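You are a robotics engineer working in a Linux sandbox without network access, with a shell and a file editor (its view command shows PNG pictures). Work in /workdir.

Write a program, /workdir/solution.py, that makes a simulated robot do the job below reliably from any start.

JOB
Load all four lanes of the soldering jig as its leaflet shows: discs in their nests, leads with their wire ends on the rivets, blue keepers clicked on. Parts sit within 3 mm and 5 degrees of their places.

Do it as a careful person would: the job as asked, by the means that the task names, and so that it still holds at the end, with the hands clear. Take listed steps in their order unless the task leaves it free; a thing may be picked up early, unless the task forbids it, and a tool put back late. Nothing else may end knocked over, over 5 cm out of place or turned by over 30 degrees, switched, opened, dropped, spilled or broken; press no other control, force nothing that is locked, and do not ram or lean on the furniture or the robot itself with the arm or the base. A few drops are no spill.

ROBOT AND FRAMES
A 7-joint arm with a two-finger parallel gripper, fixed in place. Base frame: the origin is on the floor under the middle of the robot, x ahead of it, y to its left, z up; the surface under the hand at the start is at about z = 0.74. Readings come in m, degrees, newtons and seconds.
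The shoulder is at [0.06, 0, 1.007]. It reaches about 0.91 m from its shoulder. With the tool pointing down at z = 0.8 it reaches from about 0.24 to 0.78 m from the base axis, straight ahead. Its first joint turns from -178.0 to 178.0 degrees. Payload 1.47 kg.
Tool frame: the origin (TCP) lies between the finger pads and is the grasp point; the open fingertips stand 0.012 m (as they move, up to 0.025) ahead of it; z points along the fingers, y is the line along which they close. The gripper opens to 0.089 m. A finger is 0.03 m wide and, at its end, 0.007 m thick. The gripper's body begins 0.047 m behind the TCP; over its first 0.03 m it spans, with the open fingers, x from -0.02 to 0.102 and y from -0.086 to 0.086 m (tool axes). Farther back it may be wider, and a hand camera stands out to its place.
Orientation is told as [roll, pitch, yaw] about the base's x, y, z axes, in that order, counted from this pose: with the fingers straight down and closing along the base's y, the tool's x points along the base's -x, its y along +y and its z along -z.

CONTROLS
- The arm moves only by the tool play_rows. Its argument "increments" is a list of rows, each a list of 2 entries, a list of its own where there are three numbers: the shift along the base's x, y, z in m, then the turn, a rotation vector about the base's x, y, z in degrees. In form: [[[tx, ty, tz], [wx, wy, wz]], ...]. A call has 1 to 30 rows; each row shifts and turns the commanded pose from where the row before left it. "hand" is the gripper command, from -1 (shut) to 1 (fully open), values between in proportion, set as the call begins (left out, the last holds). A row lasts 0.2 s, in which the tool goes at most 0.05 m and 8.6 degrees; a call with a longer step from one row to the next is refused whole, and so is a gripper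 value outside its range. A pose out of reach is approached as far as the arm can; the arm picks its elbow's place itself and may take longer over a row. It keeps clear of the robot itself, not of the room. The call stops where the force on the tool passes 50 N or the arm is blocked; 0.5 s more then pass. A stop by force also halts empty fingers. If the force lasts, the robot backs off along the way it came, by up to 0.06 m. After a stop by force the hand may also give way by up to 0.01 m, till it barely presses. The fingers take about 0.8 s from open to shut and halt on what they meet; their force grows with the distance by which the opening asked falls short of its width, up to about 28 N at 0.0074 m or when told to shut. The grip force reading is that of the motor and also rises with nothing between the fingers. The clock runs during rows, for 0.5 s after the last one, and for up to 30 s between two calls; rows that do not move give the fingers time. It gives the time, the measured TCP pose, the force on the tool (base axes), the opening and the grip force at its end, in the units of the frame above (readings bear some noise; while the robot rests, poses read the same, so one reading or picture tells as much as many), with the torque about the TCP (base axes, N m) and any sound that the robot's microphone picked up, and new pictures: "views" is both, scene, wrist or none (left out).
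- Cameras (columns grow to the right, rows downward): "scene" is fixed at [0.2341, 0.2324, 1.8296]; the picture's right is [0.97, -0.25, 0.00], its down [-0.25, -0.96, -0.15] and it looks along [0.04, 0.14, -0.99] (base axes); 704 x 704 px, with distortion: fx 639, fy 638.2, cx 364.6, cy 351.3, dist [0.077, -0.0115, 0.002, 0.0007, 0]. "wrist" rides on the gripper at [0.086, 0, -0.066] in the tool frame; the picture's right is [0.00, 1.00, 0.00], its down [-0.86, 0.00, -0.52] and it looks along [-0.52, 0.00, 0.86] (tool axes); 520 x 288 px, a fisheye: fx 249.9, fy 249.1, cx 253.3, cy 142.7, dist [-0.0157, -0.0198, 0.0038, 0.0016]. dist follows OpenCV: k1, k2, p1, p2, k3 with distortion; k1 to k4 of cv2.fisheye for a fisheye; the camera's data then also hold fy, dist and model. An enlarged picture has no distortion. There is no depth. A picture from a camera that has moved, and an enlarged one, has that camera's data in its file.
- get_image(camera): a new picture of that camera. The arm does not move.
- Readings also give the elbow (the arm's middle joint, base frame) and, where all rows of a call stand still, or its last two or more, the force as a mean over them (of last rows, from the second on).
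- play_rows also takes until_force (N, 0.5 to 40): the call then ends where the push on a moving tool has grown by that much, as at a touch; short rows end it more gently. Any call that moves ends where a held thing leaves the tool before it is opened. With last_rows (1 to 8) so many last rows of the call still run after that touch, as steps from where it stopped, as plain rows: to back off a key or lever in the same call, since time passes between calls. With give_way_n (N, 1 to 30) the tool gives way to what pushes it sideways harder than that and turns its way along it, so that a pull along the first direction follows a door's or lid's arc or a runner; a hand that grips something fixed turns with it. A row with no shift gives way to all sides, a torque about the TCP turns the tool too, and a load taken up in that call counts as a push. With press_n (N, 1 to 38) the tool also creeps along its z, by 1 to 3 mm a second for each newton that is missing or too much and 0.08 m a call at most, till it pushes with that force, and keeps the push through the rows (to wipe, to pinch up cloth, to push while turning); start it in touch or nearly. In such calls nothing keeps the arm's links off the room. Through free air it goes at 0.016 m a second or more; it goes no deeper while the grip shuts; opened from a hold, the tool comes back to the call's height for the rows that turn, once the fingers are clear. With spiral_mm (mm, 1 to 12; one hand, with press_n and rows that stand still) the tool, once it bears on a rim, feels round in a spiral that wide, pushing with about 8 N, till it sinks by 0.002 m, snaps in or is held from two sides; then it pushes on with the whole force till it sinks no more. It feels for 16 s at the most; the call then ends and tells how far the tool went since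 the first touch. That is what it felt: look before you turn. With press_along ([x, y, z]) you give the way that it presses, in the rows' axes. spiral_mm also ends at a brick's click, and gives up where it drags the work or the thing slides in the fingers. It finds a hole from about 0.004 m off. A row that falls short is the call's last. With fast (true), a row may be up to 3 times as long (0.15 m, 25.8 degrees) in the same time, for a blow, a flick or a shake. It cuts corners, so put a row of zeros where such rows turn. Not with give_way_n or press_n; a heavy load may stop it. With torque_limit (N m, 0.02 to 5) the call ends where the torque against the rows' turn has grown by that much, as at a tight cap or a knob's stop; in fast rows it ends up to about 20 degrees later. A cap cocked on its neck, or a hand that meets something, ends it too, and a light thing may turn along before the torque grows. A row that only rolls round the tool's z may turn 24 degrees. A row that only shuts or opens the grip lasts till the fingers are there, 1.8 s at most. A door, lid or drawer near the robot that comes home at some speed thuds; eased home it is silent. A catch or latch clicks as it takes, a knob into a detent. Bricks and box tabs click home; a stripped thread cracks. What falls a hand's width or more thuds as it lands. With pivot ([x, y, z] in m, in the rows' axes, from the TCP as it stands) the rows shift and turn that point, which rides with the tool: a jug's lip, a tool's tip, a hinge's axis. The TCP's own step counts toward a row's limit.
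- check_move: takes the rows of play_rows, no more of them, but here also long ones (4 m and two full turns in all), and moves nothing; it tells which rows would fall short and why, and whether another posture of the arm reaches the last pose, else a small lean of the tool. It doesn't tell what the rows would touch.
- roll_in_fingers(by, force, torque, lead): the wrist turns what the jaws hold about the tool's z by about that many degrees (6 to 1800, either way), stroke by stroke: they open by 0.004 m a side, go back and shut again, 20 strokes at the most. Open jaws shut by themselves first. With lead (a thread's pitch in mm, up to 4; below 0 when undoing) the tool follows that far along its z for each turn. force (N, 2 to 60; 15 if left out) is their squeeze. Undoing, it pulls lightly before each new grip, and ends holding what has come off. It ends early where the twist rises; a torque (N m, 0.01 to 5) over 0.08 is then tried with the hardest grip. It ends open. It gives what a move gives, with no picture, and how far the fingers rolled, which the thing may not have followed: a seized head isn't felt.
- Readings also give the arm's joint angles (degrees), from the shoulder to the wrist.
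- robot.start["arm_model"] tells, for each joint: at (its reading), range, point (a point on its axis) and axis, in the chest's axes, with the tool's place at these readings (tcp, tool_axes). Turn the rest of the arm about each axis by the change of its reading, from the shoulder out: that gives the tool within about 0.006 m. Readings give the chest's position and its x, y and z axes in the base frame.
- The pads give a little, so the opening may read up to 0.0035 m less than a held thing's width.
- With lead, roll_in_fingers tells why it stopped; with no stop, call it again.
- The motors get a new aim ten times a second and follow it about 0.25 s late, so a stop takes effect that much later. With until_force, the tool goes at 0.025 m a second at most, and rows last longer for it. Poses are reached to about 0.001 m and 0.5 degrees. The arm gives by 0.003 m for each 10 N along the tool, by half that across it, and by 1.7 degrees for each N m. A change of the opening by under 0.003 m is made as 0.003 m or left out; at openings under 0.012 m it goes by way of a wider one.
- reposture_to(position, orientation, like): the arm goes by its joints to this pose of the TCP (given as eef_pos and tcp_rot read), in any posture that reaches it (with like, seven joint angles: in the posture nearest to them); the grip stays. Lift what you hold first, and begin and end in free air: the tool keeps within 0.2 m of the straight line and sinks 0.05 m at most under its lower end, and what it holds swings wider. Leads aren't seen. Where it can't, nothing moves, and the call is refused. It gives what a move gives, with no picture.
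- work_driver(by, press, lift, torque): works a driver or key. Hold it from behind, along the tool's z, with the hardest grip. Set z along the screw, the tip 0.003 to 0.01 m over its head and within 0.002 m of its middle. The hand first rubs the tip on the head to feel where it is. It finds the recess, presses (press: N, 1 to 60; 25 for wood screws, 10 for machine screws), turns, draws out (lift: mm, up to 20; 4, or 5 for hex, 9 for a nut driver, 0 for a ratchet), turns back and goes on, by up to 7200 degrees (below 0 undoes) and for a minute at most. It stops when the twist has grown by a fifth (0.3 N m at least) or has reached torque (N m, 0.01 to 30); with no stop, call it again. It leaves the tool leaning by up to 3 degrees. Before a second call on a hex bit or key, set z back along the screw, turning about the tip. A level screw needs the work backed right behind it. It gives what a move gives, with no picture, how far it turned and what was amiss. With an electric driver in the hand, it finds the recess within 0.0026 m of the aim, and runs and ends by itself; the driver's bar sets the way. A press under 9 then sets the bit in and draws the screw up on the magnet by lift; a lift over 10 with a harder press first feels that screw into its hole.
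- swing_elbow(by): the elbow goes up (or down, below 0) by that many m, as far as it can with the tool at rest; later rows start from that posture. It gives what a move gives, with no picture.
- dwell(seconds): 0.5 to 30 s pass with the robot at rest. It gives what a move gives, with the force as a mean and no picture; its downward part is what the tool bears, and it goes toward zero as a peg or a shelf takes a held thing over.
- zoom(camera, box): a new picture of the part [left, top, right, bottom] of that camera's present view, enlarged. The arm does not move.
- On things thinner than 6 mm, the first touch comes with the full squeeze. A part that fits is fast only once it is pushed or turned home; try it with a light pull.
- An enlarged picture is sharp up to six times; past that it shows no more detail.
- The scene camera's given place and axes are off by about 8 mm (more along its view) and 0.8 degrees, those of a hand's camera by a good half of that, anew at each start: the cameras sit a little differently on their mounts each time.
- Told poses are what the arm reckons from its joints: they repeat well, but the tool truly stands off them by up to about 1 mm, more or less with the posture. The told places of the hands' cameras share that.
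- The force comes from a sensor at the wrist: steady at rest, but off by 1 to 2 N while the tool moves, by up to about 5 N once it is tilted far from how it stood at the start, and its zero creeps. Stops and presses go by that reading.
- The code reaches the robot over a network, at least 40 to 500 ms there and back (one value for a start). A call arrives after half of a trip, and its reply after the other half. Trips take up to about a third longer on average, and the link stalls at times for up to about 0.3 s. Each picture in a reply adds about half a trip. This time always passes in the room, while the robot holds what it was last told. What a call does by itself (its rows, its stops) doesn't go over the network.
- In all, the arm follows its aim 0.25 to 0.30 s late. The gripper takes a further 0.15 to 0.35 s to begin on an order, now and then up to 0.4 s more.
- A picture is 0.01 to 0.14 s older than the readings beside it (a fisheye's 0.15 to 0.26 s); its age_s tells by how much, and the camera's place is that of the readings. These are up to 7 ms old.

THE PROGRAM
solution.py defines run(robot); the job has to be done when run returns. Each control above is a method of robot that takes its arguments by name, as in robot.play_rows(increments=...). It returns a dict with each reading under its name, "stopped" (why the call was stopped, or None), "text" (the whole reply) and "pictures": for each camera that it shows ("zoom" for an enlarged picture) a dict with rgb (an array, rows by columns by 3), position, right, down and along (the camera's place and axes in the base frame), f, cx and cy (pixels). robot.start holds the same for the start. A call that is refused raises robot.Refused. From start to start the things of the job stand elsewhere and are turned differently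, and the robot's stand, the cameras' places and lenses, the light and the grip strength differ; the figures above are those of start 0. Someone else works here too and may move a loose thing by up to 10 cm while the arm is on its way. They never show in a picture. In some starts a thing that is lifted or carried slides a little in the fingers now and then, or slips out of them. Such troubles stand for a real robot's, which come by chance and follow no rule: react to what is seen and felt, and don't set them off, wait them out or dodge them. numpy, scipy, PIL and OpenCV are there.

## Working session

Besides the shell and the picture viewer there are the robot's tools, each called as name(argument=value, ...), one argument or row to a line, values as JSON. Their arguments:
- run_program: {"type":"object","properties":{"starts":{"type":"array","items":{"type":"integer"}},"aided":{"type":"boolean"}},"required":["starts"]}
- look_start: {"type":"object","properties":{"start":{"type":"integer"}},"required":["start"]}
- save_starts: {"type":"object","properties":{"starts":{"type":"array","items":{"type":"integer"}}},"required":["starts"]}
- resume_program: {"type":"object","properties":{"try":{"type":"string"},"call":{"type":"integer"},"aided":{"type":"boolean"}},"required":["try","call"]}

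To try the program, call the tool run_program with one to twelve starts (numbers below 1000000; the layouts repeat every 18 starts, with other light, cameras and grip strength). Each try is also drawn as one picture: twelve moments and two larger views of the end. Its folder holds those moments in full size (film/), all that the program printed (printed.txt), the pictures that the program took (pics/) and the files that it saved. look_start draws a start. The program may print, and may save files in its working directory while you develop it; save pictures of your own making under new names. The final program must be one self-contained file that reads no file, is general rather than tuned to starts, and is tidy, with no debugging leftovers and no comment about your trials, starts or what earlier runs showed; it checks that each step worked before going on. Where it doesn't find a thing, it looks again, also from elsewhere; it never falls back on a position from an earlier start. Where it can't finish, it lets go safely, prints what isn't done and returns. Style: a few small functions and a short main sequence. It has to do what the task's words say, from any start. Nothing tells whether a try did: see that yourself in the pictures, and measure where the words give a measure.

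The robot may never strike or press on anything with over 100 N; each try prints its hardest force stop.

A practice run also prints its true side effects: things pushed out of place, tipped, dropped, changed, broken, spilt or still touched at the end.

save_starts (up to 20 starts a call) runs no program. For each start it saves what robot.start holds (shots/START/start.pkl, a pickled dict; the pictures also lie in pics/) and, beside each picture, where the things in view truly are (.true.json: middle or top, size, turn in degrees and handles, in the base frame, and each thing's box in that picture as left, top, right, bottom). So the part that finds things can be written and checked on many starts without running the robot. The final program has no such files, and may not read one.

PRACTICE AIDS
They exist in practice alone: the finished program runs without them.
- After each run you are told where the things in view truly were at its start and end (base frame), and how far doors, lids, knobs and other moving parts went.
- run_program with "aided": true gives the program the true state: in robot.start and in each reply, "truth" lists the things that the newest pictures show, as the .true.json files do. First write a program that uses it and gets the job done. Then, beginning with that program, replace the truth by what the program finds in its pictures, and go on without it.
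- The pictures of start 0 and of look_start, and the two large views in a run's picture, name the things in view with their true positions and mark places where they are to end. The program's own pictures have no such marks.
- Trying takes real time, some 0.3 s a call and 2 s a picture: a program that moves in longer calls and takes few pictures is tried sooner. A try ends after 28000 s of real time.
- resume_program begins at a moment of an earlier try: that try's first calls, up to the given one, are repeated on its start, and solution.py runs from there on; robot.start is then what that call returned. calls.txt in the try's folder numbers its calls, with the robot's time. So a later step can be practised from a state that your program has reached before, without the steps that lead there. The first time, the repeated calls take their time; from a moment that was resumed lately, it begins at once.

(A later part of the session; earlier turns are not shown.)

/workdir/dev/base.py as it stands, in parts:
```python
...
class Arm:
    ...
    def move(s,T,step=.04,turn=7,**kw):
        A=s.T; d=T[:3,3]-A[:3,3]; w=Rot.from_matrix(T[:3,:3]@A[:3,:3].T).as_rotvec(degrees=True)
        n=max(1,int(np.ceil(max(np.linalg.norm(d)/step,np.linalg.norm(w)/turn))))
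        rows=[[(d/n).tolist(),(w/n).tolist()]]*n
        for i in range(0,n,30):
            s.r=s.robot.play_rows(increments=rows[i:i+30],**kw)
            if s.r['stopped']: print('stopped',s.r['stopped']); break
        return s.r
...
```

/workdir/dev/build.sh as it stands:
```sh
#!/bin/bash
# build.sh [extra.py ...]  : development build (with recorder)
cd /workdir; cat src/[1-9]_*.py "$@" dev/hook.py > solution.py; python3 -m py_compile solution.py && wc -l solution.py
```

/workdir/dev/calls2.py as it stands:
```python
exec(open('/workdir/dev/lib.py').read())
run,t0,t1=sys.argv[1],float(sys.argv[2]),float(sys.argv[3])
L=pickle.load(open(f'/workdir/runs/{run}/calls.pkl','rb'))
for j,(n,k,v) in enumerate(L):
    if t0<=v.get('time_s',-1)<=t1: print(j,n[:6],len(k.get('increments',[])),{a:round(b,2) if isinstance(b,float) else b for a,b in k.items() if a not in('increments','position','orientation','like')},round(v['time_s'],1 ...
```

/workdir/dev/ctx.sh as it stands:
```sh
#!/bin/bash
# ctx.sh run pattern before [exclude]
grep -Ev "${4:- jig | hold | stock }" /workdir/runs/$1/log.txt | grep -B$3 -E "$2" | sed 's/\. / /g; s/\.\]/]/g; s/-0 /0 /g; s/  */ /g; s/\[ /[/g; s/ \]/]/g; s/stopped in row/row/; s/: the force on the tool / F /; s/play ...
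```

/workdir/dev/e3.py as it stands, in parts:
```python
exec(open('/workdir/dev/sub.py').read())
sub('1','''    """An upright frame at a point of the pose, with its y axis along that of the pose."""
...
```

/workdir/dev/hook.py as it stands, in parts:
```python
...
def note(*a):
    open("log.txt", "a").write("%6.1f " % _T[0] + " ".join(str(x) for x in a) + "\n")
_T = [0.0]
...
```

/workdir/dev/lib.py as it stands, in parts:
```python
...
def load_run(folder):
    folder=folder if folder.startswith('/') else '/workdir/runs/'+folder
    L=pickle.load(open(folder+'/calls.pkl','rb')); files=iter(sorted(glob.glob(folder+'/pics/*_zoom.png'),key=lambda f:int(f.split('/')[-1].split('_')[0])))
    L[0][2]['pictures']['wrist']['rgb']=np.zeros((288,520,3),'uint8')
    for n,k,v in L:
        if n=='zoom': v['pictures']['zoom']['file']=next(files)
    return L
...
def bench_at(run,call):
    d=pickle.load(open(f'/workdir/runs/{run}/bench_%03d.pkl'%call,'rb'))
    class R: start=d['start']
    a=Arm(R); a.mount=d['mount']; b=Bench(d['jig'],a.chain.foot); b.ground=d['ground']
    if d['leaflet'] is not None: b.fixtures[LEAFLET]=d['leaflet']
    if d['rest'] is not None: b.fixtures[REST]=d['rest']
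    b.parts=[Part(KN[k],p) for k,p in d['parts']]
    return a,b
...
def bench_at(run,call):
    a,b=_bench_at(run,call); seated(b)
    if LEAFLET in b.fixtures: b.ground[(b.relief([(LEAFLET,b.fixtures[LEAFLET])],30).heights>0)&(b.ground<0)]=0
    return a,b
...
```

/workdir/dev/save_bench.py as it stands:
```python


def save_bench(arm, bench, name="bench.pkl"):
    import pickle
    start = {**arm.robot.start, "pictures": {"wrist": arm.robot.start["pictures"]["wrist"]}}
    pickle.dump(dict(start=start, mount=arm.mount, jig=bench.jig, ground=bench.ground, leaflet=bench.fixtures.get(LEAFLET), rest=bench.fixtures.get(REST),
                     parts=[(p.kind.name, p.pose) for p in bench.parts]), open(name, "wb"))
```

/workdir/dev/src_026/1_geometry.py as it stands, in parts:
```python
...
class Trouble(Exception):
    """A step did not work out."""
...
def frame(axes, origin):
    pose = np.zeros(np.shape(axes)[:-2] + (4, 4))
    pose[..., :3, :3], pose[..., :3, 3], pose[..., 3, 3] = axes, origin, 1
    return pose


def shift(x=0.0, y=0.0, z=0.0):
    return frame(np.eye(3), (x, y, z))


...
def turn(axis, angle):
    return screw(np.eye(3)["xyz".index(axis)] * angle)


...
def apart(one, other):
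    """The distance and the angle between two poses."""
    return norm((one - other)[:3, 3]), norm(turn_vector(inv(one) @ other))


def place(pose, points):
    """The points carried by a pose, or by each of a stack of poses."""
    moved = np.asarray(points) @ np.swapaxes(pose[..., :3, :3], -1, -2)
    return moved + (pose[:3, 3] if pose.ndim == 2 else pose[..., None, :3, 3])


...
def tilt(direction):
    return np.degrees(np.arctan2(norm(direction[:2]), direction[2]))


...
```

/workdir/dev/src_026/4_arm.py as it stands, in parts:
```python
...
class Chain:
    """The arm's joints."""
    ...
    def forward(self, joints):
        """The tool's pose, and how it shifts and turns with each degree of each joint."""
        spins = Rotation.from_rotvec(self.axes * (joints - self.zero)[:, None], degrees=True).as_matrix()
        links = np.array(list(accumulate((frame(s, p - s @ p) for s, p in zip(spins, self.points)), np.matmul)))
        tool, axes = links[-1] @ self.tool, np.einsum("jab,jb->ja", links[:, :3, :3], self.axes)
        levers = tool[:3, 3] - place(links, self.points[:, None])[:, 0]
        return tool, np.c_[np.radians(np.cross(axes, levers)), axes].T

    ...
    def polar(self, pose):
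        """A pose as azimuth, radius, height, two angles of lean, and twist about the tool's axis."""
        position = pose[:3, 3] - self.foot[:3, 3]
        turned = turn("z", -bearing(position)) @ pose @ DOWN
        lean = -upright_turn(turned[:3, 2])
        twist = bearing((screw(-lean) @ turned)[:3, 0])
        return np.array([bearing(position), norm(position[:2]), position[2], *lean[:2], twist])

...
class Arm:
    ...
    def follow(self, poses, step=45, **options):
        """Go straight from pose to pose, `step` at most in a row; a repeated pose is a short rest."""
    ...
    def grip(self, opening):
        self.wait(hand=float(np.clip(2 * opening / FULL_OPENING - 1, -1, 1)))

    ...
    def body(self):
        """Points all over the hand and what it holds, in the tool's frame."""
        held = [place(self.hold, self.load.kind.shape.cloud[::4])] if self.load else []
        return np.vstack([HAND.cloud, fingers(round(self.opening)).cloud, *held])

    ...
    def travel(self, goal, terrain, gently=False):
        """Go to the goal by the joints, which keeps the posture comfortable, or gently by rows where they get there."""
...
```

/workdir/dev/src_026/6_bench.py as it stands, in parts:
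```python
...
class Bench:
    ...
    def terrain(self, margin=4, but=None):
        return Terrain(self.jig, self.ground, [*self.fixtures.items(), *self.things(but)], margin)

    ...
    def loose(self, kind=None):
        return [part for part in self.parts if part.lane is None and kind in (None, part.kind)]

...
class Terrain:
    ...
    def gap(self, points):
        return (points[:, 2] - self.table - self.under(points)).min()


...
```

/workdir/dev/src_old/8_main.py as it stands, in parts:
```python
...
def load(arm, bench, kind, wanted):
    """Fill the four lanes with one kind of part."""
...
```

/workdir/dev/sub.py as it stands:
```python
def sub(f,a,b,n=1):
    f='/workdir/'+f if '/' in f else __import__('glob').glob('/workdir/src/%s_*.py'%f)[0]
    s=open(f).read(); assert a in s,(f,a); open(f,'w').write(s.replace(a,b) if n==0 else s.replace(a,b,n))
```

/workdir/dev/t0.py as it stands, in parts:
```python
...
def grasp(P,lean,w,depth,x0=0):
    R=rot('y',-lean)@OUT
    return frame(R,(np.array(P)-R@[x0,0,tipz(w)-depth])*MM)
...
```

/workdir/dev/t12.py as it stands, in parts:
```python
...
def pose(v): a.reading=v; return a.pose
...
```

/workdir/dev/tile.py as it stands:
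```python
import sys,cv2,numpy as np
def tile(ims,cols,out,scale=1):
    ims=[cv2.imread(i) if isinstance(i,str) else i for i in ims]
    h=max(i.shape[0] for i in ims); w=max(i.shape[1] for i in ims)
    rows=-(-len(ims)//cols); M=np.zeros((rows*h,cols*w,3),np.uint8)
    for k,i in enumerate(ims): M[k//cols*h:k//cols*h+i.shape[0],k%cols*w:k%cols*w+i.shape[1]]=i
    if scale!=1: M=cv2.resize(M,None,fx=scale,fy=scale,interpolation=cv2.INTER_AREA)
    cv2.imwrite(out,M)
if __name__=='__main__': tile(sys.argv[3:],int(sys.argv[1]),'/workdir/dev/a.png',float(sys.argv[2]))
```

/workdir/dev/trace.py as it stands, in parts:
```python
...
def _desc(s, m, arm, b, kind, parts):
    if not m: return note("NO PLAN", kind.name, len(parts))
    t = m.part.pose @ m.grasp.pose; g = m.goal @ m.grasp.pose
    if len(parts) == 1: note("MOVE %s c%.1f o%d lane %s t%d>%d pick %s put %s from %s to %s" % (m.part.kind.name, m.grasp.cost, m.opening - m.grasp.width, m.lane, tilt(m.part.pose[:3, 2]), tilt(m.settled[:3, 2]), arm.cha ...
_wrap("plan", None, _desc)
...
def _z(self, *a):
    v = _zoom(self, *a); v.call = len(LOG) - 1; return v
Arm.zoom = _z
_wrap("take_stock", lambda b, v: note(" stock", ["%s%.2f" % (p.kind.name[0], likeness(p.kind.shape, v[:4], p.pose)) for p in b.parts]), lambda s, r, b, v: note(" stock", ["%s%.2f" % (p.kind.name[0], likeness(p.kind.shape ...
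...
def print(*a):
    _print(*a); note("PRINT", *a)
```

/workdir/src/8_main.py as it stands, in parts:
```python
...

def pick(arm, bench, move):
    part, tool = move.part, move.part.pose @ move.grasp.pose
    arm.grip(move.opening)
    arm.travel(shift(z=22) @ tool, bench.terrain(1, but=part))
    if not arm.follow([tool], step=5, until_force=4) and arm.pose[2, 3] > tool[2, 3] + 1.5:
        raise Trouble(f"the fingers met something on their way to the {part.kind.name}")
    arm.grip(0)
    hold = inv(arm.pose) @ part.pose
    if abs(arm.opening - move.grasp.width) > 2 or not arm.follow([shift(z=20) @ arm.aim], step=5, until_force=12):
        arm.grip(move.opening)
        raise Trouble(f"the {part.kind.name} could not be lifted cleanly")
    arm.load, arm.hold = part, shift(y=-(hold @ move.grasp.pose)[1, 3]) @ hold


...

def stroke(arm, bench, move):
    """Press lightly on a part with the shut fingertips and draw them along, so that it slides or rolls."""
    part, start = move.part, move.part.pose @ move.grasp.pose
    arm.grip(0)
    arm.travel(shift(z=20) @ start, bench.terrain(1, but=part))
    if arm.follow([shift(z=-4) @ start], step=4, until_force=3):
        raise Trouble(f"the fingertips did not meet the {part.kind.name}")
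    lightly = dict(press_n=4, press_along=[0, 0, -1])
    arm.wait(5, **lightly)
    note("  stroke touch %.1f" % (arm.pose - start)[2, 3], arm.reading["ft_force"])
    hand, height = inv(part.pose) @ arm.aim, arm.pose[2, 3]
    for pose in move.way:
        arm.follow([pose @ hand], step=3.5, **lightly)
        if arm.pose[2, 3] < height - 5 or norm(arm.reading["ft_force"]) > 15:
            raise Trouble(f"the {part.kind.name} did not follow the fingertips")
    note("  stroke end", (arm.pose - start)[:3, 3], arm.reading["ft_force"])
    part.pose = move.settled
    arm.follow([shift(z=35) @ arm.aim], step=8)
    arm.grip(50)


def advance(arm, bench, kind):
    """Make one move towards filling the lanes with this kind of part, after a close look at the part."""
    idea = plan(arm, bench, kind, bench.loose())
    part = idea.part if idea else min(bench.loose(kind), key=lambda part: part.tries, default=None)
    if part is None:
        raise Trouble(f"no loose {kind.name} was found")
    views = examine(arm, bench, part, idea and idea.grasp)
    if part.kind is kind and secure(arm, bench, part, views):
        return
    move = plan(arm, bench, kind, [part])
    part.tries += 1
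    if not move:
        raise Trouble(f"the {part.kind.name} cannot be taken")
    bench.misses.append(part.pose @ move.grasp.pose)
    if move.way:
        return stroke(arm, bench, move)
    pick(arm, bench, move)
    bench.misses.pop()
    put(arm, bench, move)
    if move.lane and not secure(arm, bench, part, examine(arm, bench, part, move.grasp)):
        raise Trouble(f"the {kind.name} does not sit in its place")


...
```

```bash
cd /workdir && cat > /tmp/e.py <<'EOF'
exec(open('/workdir/dev/sub.py').read())
sub('8', '''def pick(arm, bench, move):
    part, tool = move.part, move.part.pose @ move.grasp.pose
    arm.grip(move.opening)
    arm.travel(shift(z=22) @ tool, bench.terrain(1, but=part))
    if not arm.follow([tool], step=5, until_force=4) and arm.pose[2, 3] > tool[2, 3] + 1.5:
        raise Trouble(f"the fingers met something on their way to the {part.kind.name}")
    arm.grip(0)
    hold = inv(arm.pose) @ part.pose
''', '''def close_on(arm, bench, move):
    """Come down on a part with open fingers and shut them; gives its pose in the tool's frame."""
    part, tool = move.part, move.part.pose @ move.grasp.pose
    arm.grip(move.opening)
    arm.travel(shift(z=22) @ tool, bench.terrain(1, but=part))
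    if not arm.follow([tool], step=5, until_force=4) and arm.pose[2, 3] > tool[2, 3] + 1.5:
        raise Trouble(f"the fingers met something on their way to the {part.kind.name}")
    arm.grip(0)
    return inv(arm.pose) @ part.pose


def pick(arm, bench, move):
    part, hold = move.part, close_on(arm, bench, move)
''')
sub('8', '''def stroke(arm, bench, move):
''', '''def slide(arm, bench, move):
    """Pinch a part and slide it along, as far as it goes easily."""
    hold = shift(z=1) @ close_on(arm, bench, move)
    note("  slide w %.1f of %.1f" % (arm.opening, move.grasp.width))
    if arm.opening > 5:
        arm.follow([pose @ inv(hold) for pose in move.way], step=4, until_force=6)
        move.part.pose = arm.pose @ hold
    arm.grip(move.opening)
    arm.follow([shift(z=35) @ arm.aim], step=8)


def stroke(arm, bench, move):
''')
sub('8', '''        return stroke(arm, bench, move)
''', '''        return slide(arm, bench, move) if move.grasp.width else stroke(arm, bench, move)
''')
s=open('/workdir/dev/trace.py').read()
s=s.replace('''note("MOVE %s c%.1f o%d''','''note(("DRAG w%d l%d d%d/%d " % (m.grasp.width, 180 - tilt(t[:3, 2]), *apart(m.goal, m.part.pose)) if m.way else "") + "MOVE %s c%.1f o%d''')
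open('/workdir/dev/trace.py','w').write(s)
s=open('/workdir/dev/hook.py').read()
s=s.replace('''            return v
''','''            if _T[0] > 3000: raise RuntimeError("dev time limit")
            return v
''')
open('/workdir/dev/hook.py','w').write(s)
EOF
python3 /tmp/e.py; cat > dev/drops2.py <<'EOF'


# ---- development: let keepers fall on the jig
_DROPS = dict(left=3, rng=None, last=None)
_put = put
def put(arm, bench, move):
    D = _DROPS
    D["rng"] = D["rng"] or np.random.default_rng(int(abs(arm.mount[0, 3]) * 1e4))
    calm = all(abs((inv(bench.jig) @ p.pose)[1, 3]) > 112 for p in bench.loose() if p is not move.part)
    if D["left"] and move.part.kind is KEEPER and move.lane and calm and (D["last"] is None or _T[0] > D["last"] + 100):
        D["left"] -= 1; D["last"] = _T[0]
        goal = bench.jig @ shift(D["rng"].uniform(-90, 60), D["rng"].uniform(-70, 70), 20) @ inv(bench.jig) @ move.goal @ inv(arm.hold)
        goal = shift(*(place(bench.jig, (D["rng"].uniform(-110, 70), D["rng"].uniform(-85, 85), 64)) - move.goal[:3, 3])) @ move.goal @ inv(arm.hold)
        arm.travel(goal, bench.terrain(1, but=move.part), gently=True); arm.load = None
        arm.follow([shift(*D["rng"].normal(size=2) * 8) @ turn("z", 0) @ arm.aim], step=4, hand=0.2)
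        arm.grip(0); note("FORCED DROP", (inv(bench.jig) @ arm.pose)[:3, 3].astype(int))
        raise Trouble("forced drop")
    _put(arm, bench, move)
EOF
dev/build.sh dev/save_bench.py dev/trace.py dev/drops2.py
```

```text
1729 solution.py
```

run_program(
  starts=[0,3,4,8,11,14,15,16],
  aided=true,
)

```text
start 0: the program ran to its end; ended at 991 s after 589 calls; force stops 0; side effects: none; picture: runs/027_start0/film.png
truly, at the start (base frame, m): black holder disc middle [0.526, 0.209, 0.751], turned 67.0 degrees; straight holder lead middle [0.176, 0.591, 0.766], turned -42.0 degrees; black holder disc middle [0.74, 0.362, 0.751], turned -137.0 degrees; straight holder lead middle [0.138, 0.669, 0.747], turned -54.0 degrees; black holder disc middle [0.665, 0.253, 0.751], turned 74.0 degrees; straight holder lead middle [0.239, 0.535, 0.766], turned -42.0 degrees; black holder disc middle [0.452, 0.179, 0.751], turned -72.0 degrees; straight holder lead middle [0.441, 0.484, 0.755], turned -130.0 degrees; blue keeper middle [0.686, 0.389, 0.747], turned -43.0 degrees; blue keeper middle [0.578, 0.244, 0.747], turned -45.0 degrees; blue keeper middle [0.458, 0.254, 0.747], turned 61.0 degrees; blue keeper middle [0.641, 0.317, 0.747], turned -54.0 degrees; lead rest middle [0.199, 0.522, 0.754], turned -42.0 degrees
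truly, at the end (base frame, m): black holder disc middle [0.554, 0.451, 0.773], turned -135.0 degrees; straight holder lead middle [0.367, 0.411, 0.77], turned -45.0 degrees; black holder disc middle [0.443, 0.561, 0.773], turned -135.0 degrees; straight holder lead middle [0.404, 0.375, 0.77], turned -45.0 degrees; black holder disc middle [0.48, 0.524, 0.773], turned -134.0 degrees; straight holder lead middle [0.33, 0.448, 0.77], turned -45.0 degrees; black holder disc middle [0.517, 0.488, 0.773], turned -135.0 degrees; straight holder lead middle [0.44, 0.338, 0.77], turned -45.0 degrees; blue keeper middle [0.491, 0.388, 0.785], turned -45.0 degrees; blue keeper middle [0.418, 0.462, 0.785], turned 135.0 degrees; blue keeper middle [0.455, 0.425, 0.785], turned 135.0 degrees; blue keeper middle [0.381, 0.499, 0.785], turned 135.0 degrees; leaflet middle [0.632, 0.64, 0.873], turned -46.0 degrees; lead rest middle [0.199, 0.522, 0.754], turned -42.0 degrees
Setback: forced drop.
Setback: forced drop.
All four lanes are loaded.
sim 991 cpu 200 calls 590 pics 115

start 3: the program ran to its end; ended at 1894 s after 1036 calls; force stops 0; side effects: none; picture: runs/027_start3/film.png
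truly, at the start (base frame, m): black holder disc middle [0.428, -0.315, 0.751], turned -26.0 degrees; straight holder lead middle [0.399, 0.199, 0.766], turned -88.0 degrees; black holder disc middle [0.589, -0.311, 0.751], turned -103.0 degrees; straight holder lead middle [0.434, 0.268, 0.747], turned -97.0 degrees; black holder disc middle [0.234, -0.318, 0.751], turned 27.0 degrees; straight holder lead middle [0.402, 0.115, 0.766], turned -88.0 degrees; black holder disc middle [0.516, -0.277, 0.751], turned -136.0 degrees; straight holder lead middle [0.483, 0.028, 0.747], turned 87.0 degrees; blue keeper middle [0.484, -0.369, 0.747], turned -17.0 degrees; blue keeper middle [0.401, -0.256, 0.747], turned -142.0 degrees; blue keeper middle [0.325, -0.251, 0.747], turned -38.0 degrees; blue keeper middle [0.327, -0.349, 0.747], turned 151.0 degrees; lead rest middle [0.366, 0.135, 0.754], turned -88.0 degrees
truly, at the end (base frame, m): black holder disc middle [0.561, -0.172, 0.773], turned -180.0 degrees; straight holder lead middle [0.4, -0.069, 0.77], turned -90.0 degrees; black holder disc middle [0.561, -0.017, 0.773], turned 178.0 degrees; straight holder lead middle [0.4, -0.173, 0.77], turned -90.0 degrees; black holder disc middle [0.561, -0.069, 0.773], turned 180.0 degrees; straight holder lead middle [0.4, -0.12, 0.77], turned -90.0 degrees; black holder disc middle [0.561, -0.121, 0.773], turned 179.0 degrees; straight holder lead middle [0.399, -0.017, 0.77], turned -90.0 degrees; blue keeper middle [0.472, -0.069, 0.785], turned 90.0 degrees; blue keeper middle [0.472, -0.173, 0.785], turned -90.0 degrees; blue keeper middle [0.472, -0.121, 0.785], turned 90.0 degrees; blue keeper middle [0.472, -0.017, 0.785], turned 90.0 degrees; leaflet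 middle [0.771, -0.164, 0.873], turned -93.0 degrees; lead rest middle [0.366, 0.135, 0.754], turned -88.0 degrees
Setback: the disc could not be lifted cleanly.
Setback: forced drop.
Setback: the keeper is not where it seemed to be.
Setback: forced drop.
Setback: forced drop.
All four lanes are loaded.
sim 1894 cpu 496 calls 1037 pics 183

start 4: the program ran to its end; ended at 1196 s after 660 calls; force stops 0; side effects: none; picture: runs/027_start4/film.png
truly, at the start (base frame, m): black holder disc middle [0.523, -0.185, 0.751], turned -6.0 degrees; straight holder lead middle [0.464, 0.385, 0.757], turned -84.0 degrees; black holder disc middle [0.289, -0.143, 0.751], turned -49.0 degrees; straight holder lead middle [0.509, 0.313, 0.766], turned -90.0 degrees; black holder disc middle [0.493, -0.273, 0.751], turned -118.0 degrees; straight holder lead middle [0.466, -0.062, 0.756], turned -178.0 degrees; black holder disc middle [0.654, -0.058, 0.751], turned -112.0 degrees; straight holder lead middle [0.512, 0.182, 0.747], turned -97.0 degrees; blue keeper middle [0.371, -0.255, 0.747], turned 86.0 degrees; blue keeper middle [0.374, -0.182, 0.747], turned -99.0 degrees; blue keeper middle [0.319, -0.206, 0.747], turned -103.0 degrees; blue keeper middle [0.583, -0.178, 0.747], turned -160.0 degrees; leaflet middle [0.796, -0.039, 0.873], turned -93.0 degrees
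truly, at the end (base frame, m): black holder disc middle [0.61, -0.02, 0.773], turned -180.0 degrees; straight holder lead middle [0.449, 0.032, 0.77], turned -90.0 degrees; black holder disc middle [0.61, 0.031, 0.773], turned 180.0 degrees; straight holder lead middle [0.45, -0.021, 0.77], turned -90.0 degrees; black holder disc middle [0.61, 0.084, 0.773], turned -180.0 degrees; straight holder lead middle [0.449, -0.072, 0.77], turned -90.0 degrees; black holder disc middle [0.61, -0.073, 0.773], turned -179.0 degrees; straight holder lead middle [0.449, 0.083, 0.77], turned -90.0 degrees; blue keeper middle [0.522, -0.073, 0.785], turned -90.0 degrees; blue keeper middle [0.522, 0.031, 0.785], turned 89.0 degrees; blue keeper middle [0.522, -0.021, 0.785], turned 90.0 degrees; blue keeper middle [0.522, 0.083, 0.785], turned 90.0 degrees; leaflet middle [0.796, -0.039, 0.873], turned -93.0 degrees; lead rest middle [0.474, 0.292, 0.754], turned -90.0 degrees
Setback: the disc slipped out of the fingers.
Setback: forced drop.
Setback: the arm was stopped (stopped in row 17: the held thing left the tool; the commanded pose is now the measured one).
Setback: the keeper slipped out of the fingers.
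All four lanes are loaded.
sim 1196 cpu 277 calls 659 pics 135

start 8: the program ran to its end; ended at 1738 s after 809 calls; force stops 0; side effects: none; picture: runs/027_start8/film.png
truly, at the start (base frame, m): black holder disc middle [0.717, 0.306, 0.751], turned -153.0 degrees; straight holder lead middle [0.252, 0.763, 0.747], turned -43.0 degrees; black holder disc middle [0.598, 0.388, 0.751], turned 64.0 degrees; straight holder lead middle [0.275, 0.674, 0.766], turned -39.0 degrees; black holder disc middle [0.519, 0.289, 0.751], turned 172.0 degrees; straight holder lead middle [0.308, 0.647, 0.766], turned -39.0 degrees; black holder disc middle [0.732, 0.4, 0.751], turned 40.0 degrees; straight holder lead middle [0.34, 0.621, 0.766], turned -39.0 degrees; blue keeper middle [0.634, 0.234, 0.747], turned 4.0 degrees; blue keeper middle [0.513, 0.166, 0.747], turned 167.0 degrees; blue keeper middle [0.629, 0.339, 0.747], turned 37.0 degrees; blue keeper middle [0.577, 0.188, 0.747], turned -94.0 degrees
truly, at the end (base frame, m): black holder disc middle [0.516, 0.56, 0.773], turned -134.0 degrees; straight holder lead middle [0.366, 0.483, 0.77], turned -45.0 degrees; black holder disc middle [0.553, 0.523, 0.773], turned -135.0 degrees; straight holder lead middle [0.476, 0.373, 0.77], turned -45.0 degrees; black holder disc middle [0.479, 0.597, 0.773], turned -135.0 degrees; straight holder lead middle [0.402, 0.446, 0.77], turned -45.0 degrees; black holder disc middle [0.589, 0.487, 0.773], turned -135.0 degrees; straight holder lead middle [0.439, 0.409, 0.77], turned -45.0 degrees; blue keeper middle [0.453, 0.497, 0.785], turned 135.0 degrees; blue keeper middle [0.416, 0.534, 0.785], turned 135.0 degrees; blue keeper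 middle [0.527, 0.424, 0.785], turned 135.0 degrees; blue keeper middle [0.49, 0.46, 0.785], turned 135.0 degrees; leaflet middle [0.704, 0.657, 0.873], turned -44.0 degrees; lead rest middle [0.266, 0.637, 0.754], turned -40.0 degrees
Setback: forced drop.
Setback: the keeper could not be lifted cleanly.
Setback: forced drop.
Setback: forced drop.
All four lanes are loaded.
sim 1737 cpu 361 calls 810 pics 147

start 11: the program ran to its end; ended at 1444 s after 757 calls; force stops 0; side effects: none; picture: runs/027_start11/film.png
truly, at the start (base frame, m): black holder disc middle [0.603, 0.407, 0.751], turned 5.0 degrees; straight holder lead middle [0.134, 0.676, 0.766], turned -64.0 degrees; black holder disc middle [0.644, 0.361, 0.751], turned 116.0 degrees; straight holder lead middle [0.153, 0.638, 0.766], turned -64.0 degrees; black holder disc middle [0.47, 0.227, 0.751], turned 119.0 degrees; straight holder lead middle [0.172, 0.601, 0.766], turned -64.0 degrees; black holder disc middle [0.456, 0.562, 0.751], turned -48.0 degrees; straight holder lead middle [0.284, 0.508, 0.757], turned -39.0 degrees; blue keeper middle [0.433, 0.289, 0.747], turned -143.0 degrees; blue keeper middle [0.378, 0.223, 0.747], turned 24.0 degrees; blue keeper middle [0.399, 0.137, 0.747], turned -168.0 degrees; blue keeper middle [0.499, 0.324, 0.747], turned -87.0 degrees; lead rest middle [0.131, 0.604, 0.754], turned -64.0 degrees; yellow tray middle [-0.131, 0.697, 0.755], turned -45.0 degrees
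truly, at the end (base frame, m): black holder disc middle [0.409, 0.525, 0.773], turned -135.0 degrees; straight holder lead middle [0.37, 0.337, 0.77], turned -45.0 degrees; black holder disc middle [0.373, 0.561, 0.773], turned -135.0 degrees; straight holder lead middle [0.296, 0.41, 0.77], turned -45.0 degrees; black holder disc middle [0.446, 0.488, 0.773], turned -135.0 degrees; straight holder lead middle [0.333, 0.374, 0.77], turned -45.0 degrees; black holder disc middle [0.483, 0.451, 0.773], turned -135.0 degrees; straight holder lead middle [0.259, 0.448, 0.77], turned -45.0 degrees; blue keeper middle [0.384, 0.425, 0.785], turned -45.0 degrees; blue keeper middle [0.347, 0.462, 0.785], turned 135.0 degrees; blue keeper middle [0.31, 0.499, 0.785], turned 135.0 degrees; blue keeper middle [0.421, 0.388, 0.785], turned -45.0 degrees; leaflet middle [0.534, 0.689, 0.873], turned -41.0 degrees; lead rest middle [0.131, 0.604, 0.754], turned -64.0 degrees
Setback: forced drop.
Setback: forced drop.
Setback: the keeper could not be lifted cleanly.
Setback: forced drop.
Setback: the keeper is not where it seemed to be.
All four lanes are loaded.
sim 1444 cpu 337 calls 758 pics 145

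start 14: the program ran to its end; ended at 1237 s after 727 calls; force stops 1, the hardest at 50 N; side effects: none; picture: runs/027_start14/film.png
truly, at the start (base frame, m): black holder disc middle [0.399, 0.057, 0.751], turned 65.0 degrees; straight holder lead middle [0.147, 0.57, 0.766], turned -44.0 degrees; black holder disc middle [0.724, 0.376, 0.751], turned -5.0 degrees; straight holder lead middle [0.106, 0.654, 0.747], turned -48.0 degrees; black holder disc middle [0.615, 0.407, 0.751], turned 108.0 degrees; straight holder lead middle [0.208, 0.512, 0.766], turned -44.0 degrees; black holder disc middle [0.531, 0.291, 0.751], turned 19.0 degrees; straight holder lead middle [0.238, 0.482, 0.766], turned -44.0 degrees; blue keeper middle [0.367, 0.107, 0.747], turned 100.0 degrees; blue keeper middle [0.414, 0.202, 0.747], turned 146.0 degrees; blue keeper middle [0.611, 0.252, 0.747], turned -157.0 degrees; blue keeper middle [0.476, 0.246, 0.747], turned -46.0 degrees
truly, at the end (base frame, m): black holder disc middle [0.445, 0.489, 0.773], turned -135.0 degrees; straight holder lead middle [0.368, 0.339, 0.77], turned -45.0 degrees; black holder disc middle [0.519, 0.416, 0.773], turned -135.0 degrees; straight holder lead middle [0.295, 0.412, 0.77], turned -45.0 degrees; black holder disc middle [0.409, 0.526, 0.773], turned -135.0 degrees; straight holder lead middle [0.405, 0.301, 0.77], turned -45.0 degrees; black holder disc middle [0.482, 0.453, 0.773], turned -135.0 degrees; straight holder lead middle [0.331, 0.375, 0.77], turned -45.0 degrees; blue keeper middle [0.419, 0.39, 0.785], turned 135.0 degrees; blue keeper middle [0.383, 0.426, 0.785], turned 135.0 degrees; blue keeper middle [0.456, 0.353, 0.785], turned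 -45.0 degrees; blue keeper middle [0.346, 0.463, 0.785], turned 135.0 degrees; leaflet middle [0.568, 0.662, 0.873], turned -43.0 degrees; lead rest middle [0.168, 0.501, 0.754], turned -44.0 degrees
Setback: forced drop.
Setback: the arm was stopped (the force on the tool passed its limit at 50 N (the readings are from after the stop); the commanded pose is now the measured one).
Setback: forced drop.
Setback: the keeper slipped out of the fingers.
Setback: forced drop.
All four lanes are loaded.
sim 1237 cpu 288 calls 728 pics 139

start 15: the program ran to its end; ended at 1465 s after 746 calls; force stops 0; side effects: none; picture: runs/027_start15/film.png
truly, at the start (base frame, m): black holder disc middle [0.721, 0.238, 0.751], turned 10.0 degrees; straight holder lead middle [0.294, 0.506, 0.766], turned -44.0 degrees; black holder disc middle [0.514, 0.064, 0.751], turned -45.0 degrees; straight holder lead middle [0.237, 0.552, 0.747], turned 142.0 degrees; black holder disc middle [0.621, 0.153, 0.751], turned -16.0 degrees; straight holder lead middle [0.355, 0.448, 0.766], turned -44.0 degrees; black holder disc middle [0.591, 0.054, 0.751], turned 119.0 degrees; straight holder lead middle [0.444, 0.433, 0.753], turned 150.0 degrees; blue keeper middle [0.752, 0.332, 0.747], turned -58.0 degrees; blue keeper middle [0.791, 0.253, 0.747], turned -49.0 degrees; blue keeper middle [0.701, 0.155, 0.747], turned -97.0 degrees; blue keeper middle [0.794, 0.166, 0.747], turned 161.0 degrees; lead rest middle [0.315, 0.437, 0.754], turned -44.0 degrees; leaflet middle [0.755, 0.555, 0.873], turned -45.0 degrees
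truly, at the end (base frame, m): black holder disc middle [0.587, 0.419, 0.773], turned -135.0 degrees; straight holder lead middle [0.547, 0.231, 0.77], turned -45.0 degrees; black holder disc middle [0.66, 0.345, 0.773], turned -135.0 degrees; straight holder lead middle [0.51, 0.268, 0.77], turned -45.0 degrees; black holder disc middle [0.624, 0.382, 0.773], turned -134.0 degrees; straight holder lead middle [0.473, 0.305, 0.77], turned -45.0 degrees; black holder disc middle [0.55, 0.456, 0.773], turned -135.0 degrees; straight holder lead middle [0.436, 0.342, 0.77], turned -45.0 degrees; blue keeper middle [0.524, 0.356, 0.785], turned 135.0 degrees; blue keeper middle [0.487, 0.392, 0.785], turned 135.0 degrees; blue keeper middle [0.598, 0.282, 0.785], turned -45.0 degrees; blue keeper middle [0.561, 0.319, 0.785], turned 135.0 degrees; leaflet middle [0.755, 0.555, 0.873], turned -45.0 degrees; lead rest middle [0.315, 0.437, 0.754], turned -44.0 degrees
Setback: forced drop.
Setback: forced drop.
Setback: forced drop.
All four lanes are loaded.
sim 1465 cpu 339 calls 747 pics 137

start 16: the program ran to its end; ended at 1483 s after 769 calls; force stops 0; side effects: none; picture: runs/027_start16/film.png
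truly, at the start (base frame, m): black holder disc middle [0.491, 0.281, 0.751], turned 129.0 degrees; straight holder lead middle [0.138, 0.573, 0.766], turned -45.0 degrees; black holder disc middle [0.464, 0.233, 0.751], turned -179.0 degrees; straight holder lead middle [0.167, 0.544, 0.766], turned -45.0 degrees; black holder disc middle [0.697, 0.368, 0.751], turned -69.0 degrees; straight holder lead middle [0.197, 0.514, 0.766], turned -45.0 degrees; black holder disc middle [0.578, 0.33, 0.751], turned 170.0 degrees; straight holder lead middle [0.327, 0.504, 0.754], turned 124.0 degrees; blue keeper middle [0.475, 0.129, 0.747], turned 61.0 degrees; blue keeper middle [0.405, 0.085, 0.747], turned -4.0 degrees; blue keeper middle [0.399, 0.171, 0.747], turned 16.0 degrees; blue keeper middle [0.603, 0.245, 0.747], turned -106.0 degrees; lead rest middle [0.157, 0.504, 0.754], turned -45.0 degrees; leaflet middle [0.567, 0.658, 0.873], turned -48.0 degrees
truly, at the end (base frame, m): black holder disc middle [0.481, 0.452, 0.773], turned -135.0 degrees; straight holder lead middle [0.331, 0.376, 0.77], turned -45.0 degrees; black holder disc middle [0.445, 0.489, 0.773], turned -135.0 degrees; straight holder lead middle [0.368, 0.339, 0.77], turned -45.0 degrees; black holder disc middle [0.518, 0.415, 0.773], turned -135.0 degrees; straight holder lead middle [0.404, 0.302, 0.77], turned -45.0 degrees; black holder disc middle [0.408, 0.526, 0.773], turned -136.0 degrees; straight holder lead middle [0.294, 0.413, 0.77], turned -45.0 degrees; blue keeper middle [0.419, 0.39, 0.785], turned 135.0 degrees; blue keeper middle [0.456, 0.353, 0.785], turned 135.0 degrees; blue keeper middle [0.346, 0.463, 0.785], turned 135.0 degrees; blue keeper middle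 [0.383, 0.426, 0.785], turned 135.0 degrees; leaflet middle [0.567, 0.658, 0.873], turned -48.0 degrees; lead rest middle [0.157, 0.504, 0.754], turned -45.0 degrees
Setback: the disc could not be lifted cleanly.
Setback: the keeper slipped out of the fingers.
Setback: the keeper could not be lifted cleanly.
Setback: forced drop.
Setback: the keeper slipped out of the fingers.
Setback: the keeper slipped out of the fingers.
Setback: forced drop.
All four lanes are loaded.
sim 1482 cpu 266 calls 769 pics 157
```

```bash
cd /workdir && dev/ctx.sh 027_start14 "arm was stopped" 8 " jig "; dev/ctx.sh 027_start4 "arm was stopped" 6 " jig "; for r in 0 3 4 8 11 14 15 16; do echo "== $r"; awk '/FORCED/{f=1} f' runs/027_start$r/log.txt | awk '/DRAG/{d=$0; n++; next} /slide w|stroke touch/{print d; print; w=1; next} /examine/&&w{print; w=0} /PRINT|FORCED/{print}' | grep -v "forced drop\|All four" | sed 's/\. / /g; s/  */ /g; s/MOVE keeper.*lane None//; s/pick.*from//; s/examine #[0-9]* keeper/err/; s/PRINT Setback:/!!/; s/\[ /[/g; s/stroke touch.*//; s/slide//' | awk '/DRAG/{printf "%s", $0; next} /^ ?[0-9.]+ w |^ ?[0-9.]+ $/{$1=""; printf "%s", $0; next} {if ($2=="err") $1=""; print}' | cut -c1-170; done
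```

```text
 472.9 stock ['l0.56', 'l0.58', 'l0.55', 'l0.52', 'k0.50', 'k0.45', 'k0.44', 'd0.74', 'd0.78', 'd0.78', 'd0.80']
 472.9 stock ['k0.50', 'k0.45', 'k0.44', 'k0.57']
 472.9 SURVEY #317 LLLLkkkDDDDk
 487.8 examine #323 keeper [0 0.7 0.8] [0.3 0 0] tilt 90 like 0.70
 487.8 MOVE keeper c0.0 o14 lane None t90>0 pick [468 0 0 -166] put [532 0 -62 0] from [-51 -166 6] to [-2 -159]
 497.1 picked w 16.1 [-0.4 0 -0.4] [0.1 0 0]
 508.7 call 333  {uf3} row 8 F [0.5063, 0.2886, 0.7766] [-0.1, -0.1, 0.9]
 515.0 call 337 reposture_to {'position': [0.46741867279637406, 0.34166699796723055, 0.8500170602237745], 'orientation': [-4.805227812742494
 515.0 !! the arm was stopped (the force on the tool passed its limit at 50 N (the readings are from after the stop); the commanded pose is 
 966.6 call 523  {uf3} row 8 F [0.5585, 0.1714, 0.7791] [1.2, 0.8, 0.7]
 969.2 MOVE keeper c3.0 o14 lane None t179>89 pick [540 -15 0 89] put [601 0 -47 0] from [47 170 20] to [115 193]
 977.3 examine #532 keeper [1.2 6.2 0] [0 0 179.7] tilt 179 like 0.75
 977.3 MOVE keeper c3.0 o14 lane None t179>90 pick [534 15 0 -89] put [601 0 -47 0] from [41 167 20] to [115 193]
 993.1 picked w 36.0 [0.3 0 0.3] [0.2 0 0]
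 997.2 call 539  {} row 17: the held thing left t [0.6336, 0.1829, 0.8226] [1.5, 0.4, -0.2]
 997.2 !! the arm was stopped (row 17: the held thing left the tool; the commanded pose is now the measured one).
== 0
 457.4 FORCED DROP [-71 -67 100]
 840.0 FORCED DROP [-31 -26 99]
 991.1 PRINT sim 991 cpu 200 calls 590 pics 115
== 3
 583.1 FORCED DROP [36 35 100]
 878.3 !! the keeper is not where it seemed to be.
 970.1 DRAG w0 l0 d10/24  t90>90  [13 53 16] to [23 49] err [0 -5.7 -7.1] [-16.8 0 0 ] tilt 90 like 0.70
 998.8 DRAG w0 l0 d22/89  t90>90  [15 53 16] to [36 60] err [0 11.9 3.2] [64.8 -0 -0 ] tilt 90 like 0.63
1046.4 DRAG w0 l0 d6/36  t90>90  [24 58 16] to [23 51] err [0 -5.7 2.3] [-23.7 0 -0 ] tilt 90 like 0.69
1093.8 DRAG w0 l0 d6/24  t90>90  [25 57 16] to [24 50] err [-0 -4.5 0.2] [-14.4 -0 0 ] tilt 90 like 0.76
1222.0 FORCED DROP [-37 -30 101]
1248.5 DRAG w0 l20 d10/0  t90>90  [-34 -34 16] to [-25 -38] err [-0 4 -4.5] [-0 0 0.] tilt 90 like 0.68
1287.3 DRAG w0 l0 d20/72  t90>90  [-28 -33 16] to [-33 -53] err [-0 10.5 -8.4] [-0 78.3 -162.1] tilt 89 like 0.70
1326.3 DRAG w0 l19 d9/0  t89>89  [-25 -43 16] to [-34 -45] err [-0 4.8 -5.3] [0 0.3 180 ] tilt 90 like 0.62
1364.1 DRAG w0 l20 d20/0  t90>90  [-27 -44 16] to [-47 -44] err [-0 -6 -4.1] [-1 0 -0.] tilt 90 like 0.64
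1411.5 DRAG w35 l0 d3/18  t90>90  [-40 -45 16] to [-43 -43]1431.7  w 35.4 of 35.2
 err [-0.1 -1 -0.6] [-2.6 0.1 -0.1] tilt 90 like 0.42
1464.5 DRAG w36 l0 d10/18  t90>90  [-44 -42 16] to [-54 -42]1500.4  w 37.1 of 36.8
 err [-0.1 0.4 -0.1] [0.4 0 -0.1] tilt 90 like 0.81
1598.5 FORCED DROP [-57 -25 100]
1643.3 DRAG w14 l0 d7/18  t0>0  [-48 -61 10] to [-48 -54]1677.1  w 13.9 of 14.8
 err [0.5 8 18.8] [130 2.5 1 ] tilt 130 like 0.78
1893.8 PRINT sim 1894 cpu 496 calls 1037 pics 183
== 4
 536.8 FORCED DROP [-94 30 100]
 997.2 !! the arm was stopped (stopped in row 17: the held thing left the tool; the commanded pose is now the measured one).
1081.8 !! the keeper slipped out of the fingers.
1195.6 PRINT sim 1196 cpu 277 calls 659 pics 135
== 8
 654.9 FORCED DROP [3 1 101]
 714.7 !! the keeper could not be lifted cleanly.
1128.0 DRAG w0 l0 d21/0  t90>90  [68 0 16] to [47 0] err [-13.9 4 3.9] [6.3 89.9 -6.1] tilt 7 like 0.38
1319.2 FORCED DROP [-92 75 101]
1460.8 FORCED DROP [38 -21 101]
1491.0 DRAG w0 l0 d0/48  t113>113  [39 -5 27] to [39 -6] err [-5.2 8.7 4.9] [48.6 8.9 -40.2] tilt 90 like 0.70
1737.1 PRINT sim 1737 cpu 361 calls 810 pics 147
== 11
 463.5 FORCED DROP [-19 77 101]
 602.1 FORCED DROP [-57 -68 99]
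 743.8 !! the keeper could not be lifted cleanly.
1161.7 FORCED DROP [4 40 100]
1193.7 DRAG w0 l0 d31/0  t0>0  [78 53 10] to [46 53] err [5.4 5.1 13.7] [35.7 -73.7 145.5] tilt 58 like 0.00
1240.7 !! the keeper is not where it seemed to be.
1282.3 DRAG w0 l20 d10/0  t0>0  [69 54 9] to [60 57] err [-2.4 -6.2 -0 ] [0 -0 -3.1] tilt 0 like 0.68
1319.1 DRAG w0 l19 d20/0  t0>0  [66 55 9] to [46 59] err [0.3 -2.9 0 ] [0 0 -1.9] tilt 0 like 0.53
1443.8 PRINT sim 1444 cpu 337 calls 758 pics 145
== 14
 462.5 FORCED DROP [-32 -44 100]
 515.0 !! the arm was stopped (the force on the tool passed its limit at 50 N (the readings are from after the stop); the commanded pose is now the measured one).
 923.0 FORCED DROP [55 80 100]
1002.8 !! the keeper slipped out of the fingers.
1090.2 FORCED DROP [-47 -85 100]
1236.9 PRINT sim 1237 cpu 288 calls 728 pics 139
== 15
 578.3 FORCED DROP [-73 78 100]
1055.1 FORCED DROP [-40 -40 100]
1234.2 FORCED DROP [-41 -21 101]
1464.9 PRINT sim 1465 cpu 339 calls 747 pics 137
== 16
 729.6 FORCED DROP [-92 42 100]
 873.0 !! the keeper slipped out of the fingers.
1079.7 DRAG w15 l0 d3/6  t0>0  [-86 56 10] to [-86 52]1093.0  w 13.9 of 15.6
 err [0.6 -0.6 -0.1] [0 0.1 -3.9] tilt 0 like 0.76
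1168.0 !! the keeper slipped out of the fingers.
1307.9 FORCED DROP [-118 -11 100]
1481.9 PRINT sim 1482 cpu 266 calls 769 pics 157
```

```bash
cd /workdir && export OMP_NUM_THREADS=1 OPENBLAS_NUM_THREADS=1 && python3 dev/calls2.py 027_start14 506 522 | cut -c1-170; cat > dev/t15.py <<'EOF'
exec(open('/workdir/dev/lib.py').read())
run='027_start14'; L=load_run(run); a,b=bench_at(run,318)
for i in (335,336,337,338):
    a.reading=L[i][2]; print(i,a.chain.polar(a.pose).round(),a.reading['joint angles'],a.reading['elbow'],a.reading.get('ft_torque'), place(inv(b.jig),a.pose[:3,3]).round(), round(b.terrain(1).gap(place(a.pose,a.body())),1))
print(L[337][1]); print(L[337][2]['text'][:400])
EOF
python3 dev/t15.py
```

```text
332 play_r 2 {} 506.3 [505.9, 290.5, 793.5] 16.1 [0.1, -0.4, 0.2] None 
333 play_r 8 {'until_force': 3} 508.7 [506.3, 288.6, 776.6] 16.1 [-0.1, -0.1, 0.9] stopped in row 8: the force on the tool changed by as much as was asked; the commanded 
334 play_r 1 {'hand': -0.33} 509.9 [506.2, 288.5, 776.6] 29.9 [0.1, -0.4, 0.4] None 
335 play_r 3 {} 511.0 [505.9, 289.4, 800.8] 29.9 [0.1, -0.3, 0.3] None 
336 play_r 2 {} 512.5 [505.9, 288.8, 850.0] 29.9 [-0.2, -0.5, 0.2] None 
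337 repost 0 {} 515.0 [460.5, 360.2, 808.8] 29.9 [-0.4, 1.3, 1.2] the force on the tool passed its limit at 50 N (the readings are from after the stop); the 
338 play_r 3 {} 516.2 [462.4, 357.7, 846.6] 32.8 [0.2, -0.6, 0.2] None 
339 play_r 1 {'hand': 1.0} 517.6 [462.4, 357.7, 846.8] 88.9 [0.2, -0.4, 0.3] None 
340 repost 0 {} 519.1 [202.1, 453.0, 1153.5] 88.9 [0.4, 0.0, 0.4] None 
341 play_r 3 {} 520.2 [203.4, 452.1, 1152.1] 88.9 [0.4, -0.2, 0.2] None 
335 [ 33. 532. 801.  -0. -62.  -0.] [73.0, 52.0, -43.3, 144.1, -7.7, -68.3, 36.4] [0.1691, 0.2331, 1.1571] [-0.01, 0.02, 0.04] [ -10. -158.   60.] 33.5
336 [ 33. 531. 850.  -0. -62.  -0.] [77.3, 41.5, -49.8, 148.1, -13.0, -62.3, 34.7] [0.1471, 0.2049, 1.204] [0.0, 0.0, 0.05] [ -11. -158.  110.] 84.2
337 [ 42. 539. 809.  -2. -12. -21.] [53.4, 20.0, -10.9, 124.2, 2.4, 24.0, 20.6] [0.1569, 0.114, 1.2649] [0.09, 0.12, 0.02] [  8. -76.  68.] -1.7
338 [ 42. 539. 847.  -3. -12. -21.] [54.0, 15.4, -11.9, 123.3, 0.7, 29.5, 21.6] [0.1438, 0.097, 1.2761] [0.06, 0.02, 0.01] [  7. -79. 106.] 35.2
{'position': [0.46741867279637406, 0.34166699796723055, 0.8500170602237745], 'orientation': [-4.8052278127424945e-08, 0.0, -146.99999998801923], 'like': [39.98228603492496, 19.60417325818187, 0.0064800466197556215, 111.84322173030421, 0.008922081326070226, 48.55718396717943, 6.977212223466247]}
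time_s: 515.0
eef_pos: [0.4605, 0.3602, 0.8088]
tcp_rot: [-2.2, 12.2, -159.3]
ft_force: [-0.4, 1.3, 1.2]
ft_torque: [0.09, 0.12, 0.02]
width: 0.0299
grasp_force: 0.0
joint angles: [53.4, 20.0, -10.9, 124.2, 2.4, 24.0, 20.6]
elbow: [0.1569, 0.114, 1.2649]
chest position: [-0.0002, 0.0, 1.0069]
chest axes: [[1.0, 0.0001, 0.0], [-0.0001, 1.0, -0.0001], [0.0, 0.0001, 1.0]]
stops so far: 1, the hardest
```

```bash
cd /workdir && export OMP_NUM_THREADS=1 OPENBLAS_NUM_THREADS=1 && cat >> dev/t15.py <<'EOF'
print('---')
a.reading=L[336][2]; q0=np.array(a.reading['joint angles']); q1=np.array(L[337][1]['like']); T=b.terrain(); body=a.body()
for s in np.linspace(0,1,11):
    q=q0+s*(q1-q0); P=a.chain.forward(q)[0]; print(round(s,1),q.round(),place(inv(b.jig),P[:3,3]).round(),round(T.gap(place(P,body)),1),round(place(P,body)[:,2].min()-T.table,1))
print('fk at stop',(a.chain.forward(np.array(L[337][2]['joint angles']))[0][:3,3]).round(1),L[337][2]['eef_pos'])
print((np.array(L[337][2]['joint angles'])-q0)/(q1-q0))
EOF
python3 dev/t15.py | sed -n '/^---/,$p'
```

```text
---
0.0 [ 77.  42. -50. 148. -13. -62.  35.] [ -11. -158.  109.] 80.2 84.4
0.1 [ 74.  39. -45. 144. -12. -51.  32.] [   2. -169.   84.] 57.4 57.4
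0.2 [ 70.  37. -40. 141. -10. -40.  29.] [  12. -175.   63.] 35.1 35.1
0.3 [ 66.  35. -35. 137.  -9. -29.  26.] [  19. -176.   48.] 18.3 18.3
0.4 [ 62.  33. -30. 134.  -8. -18.  24.] [  24. -173.   38.] 7.6 7.6
0.5 [ 59.  31. -25. 130.  -6.  -7.  21.] [  27. -167.   34.] 3.4 3.4
0.6 [ 55.  28. -20. 126.  -5.   4.  18.] [  27. -156.   36.] 6.1 6.1
0.7 [ 51.  26. -15. 123.  -4.  15.  15.] [  25. -144.   45.] 15.8 15.8
0.8 [ 47.  24. -10. 119.  -3.  26.  13.] [  20. -128.   61.] 22.6 32.4
0.9 [ 44.  22.  -5. 115.  -1.  37.  10.] [  11. -112.   82.] 10.6 55.6
1.0 [ 40.  20.   0. 112.   0.  49.   7.] [ -1. -94. 110.] 41.0 84.9
fk at stop [461.  359.9 809.3] [0.4605, 0.3602, 0.8088]
[0.64 0.98 0.78 0.66 1.18 0.78 0.51]
```

```bash
cd /workdir && export OMP_NUM_THREADS=1 OPENBLAS_NUM_THREADS=1 && cat > dev/t16.py <<'EOF'
exec(open('/workdir/dev/lib.py').read())
rows=[]
for folder in sorted(glob.glob('/workdir/runs/02[67]_start*')):
    L=pickle.load(open(folder+'/calls.pkl','rb')); C=Chain(L[0][2]); prev=L[0][2]
    for n,k,v in L[1:]:
        if n=='reposture_to':
            q0,q1,q=map(np.array,(prev['joint angles'],k['like'],v['joint angles']))
            z=np.array([C.forward(x)[0][2,3] for x in np.linspace(q0,q1,9)])
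            rows.append((min(z[0],z[-1])-z.min(),abs(q-q1).max(),abs(q0[2]),min(z[0],z[-1])-740,v['time_s']-prev['time_s'],abs(q1-q0)[:6].max(),abs(q1-q0)[5]))
        if 'joint angles' in v: prev=v
A=np.array(rows); print(len(A))
for lo,hi in ((0,2),(2,5),(5,10),(10,20),(20,35),(35,50),(50,300)):
    m=(A[:,0]>=lo)&(A[:,0]<hi); print(lo,hi,m.sum(),'like err',np.percentile(A[m,1],[50,90,100]).round(),'q3',np.percentile(A[m,2],[50,100]).round(),'z',np.percentile(A[m,3],[0,50,90]).round(),'dq6',np.percentile(A[m,6],[0,50,100]).round())
m=A[:,0]<10; print(np.percentile(A[m,1],[50,90,99]))
EOF
python3 dev/t16.py
```

```text
2547
0 2 2295 like err [ 1.  4. 30.] q3 [  2. 116.] z [ 76.  97. 183.] dq6 [  0.   3. 105.]
2 5 55 like err [1. 3. 8.] q3 [ 6. 31.] z [ 83.  93. 415.] dq6 [ 0.  6. 76.]
5 10 65 like err [ 2.  3. 12.] q3 [ 4. 57.] z [ 82.  93. 416.] dq6 [ 0.  9. 85.]
10 20 38 like err [1. 2. 6.] q3 [ 4. 59.] z [83. 92. 93.] dq6 [ 2. 58. 94.]
20 35 12 like err [ 1. 14. 24.] q3 [17. 52.] z [89. 90. 93.] dq6 [ 2. 81. 94.]
35 50 42 like err [1. 2. 2.] q3 [ 9. 52.] z [87. 89. 90.] dq6 [ 84. 110. 113.]
50 300 40 like err [ 1.  2. 25.] q3 [39. 62.] z [ 87. 109. 145.] dq6 [100. 110. 113.]
[ 1.2   3.81 11.36]
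```

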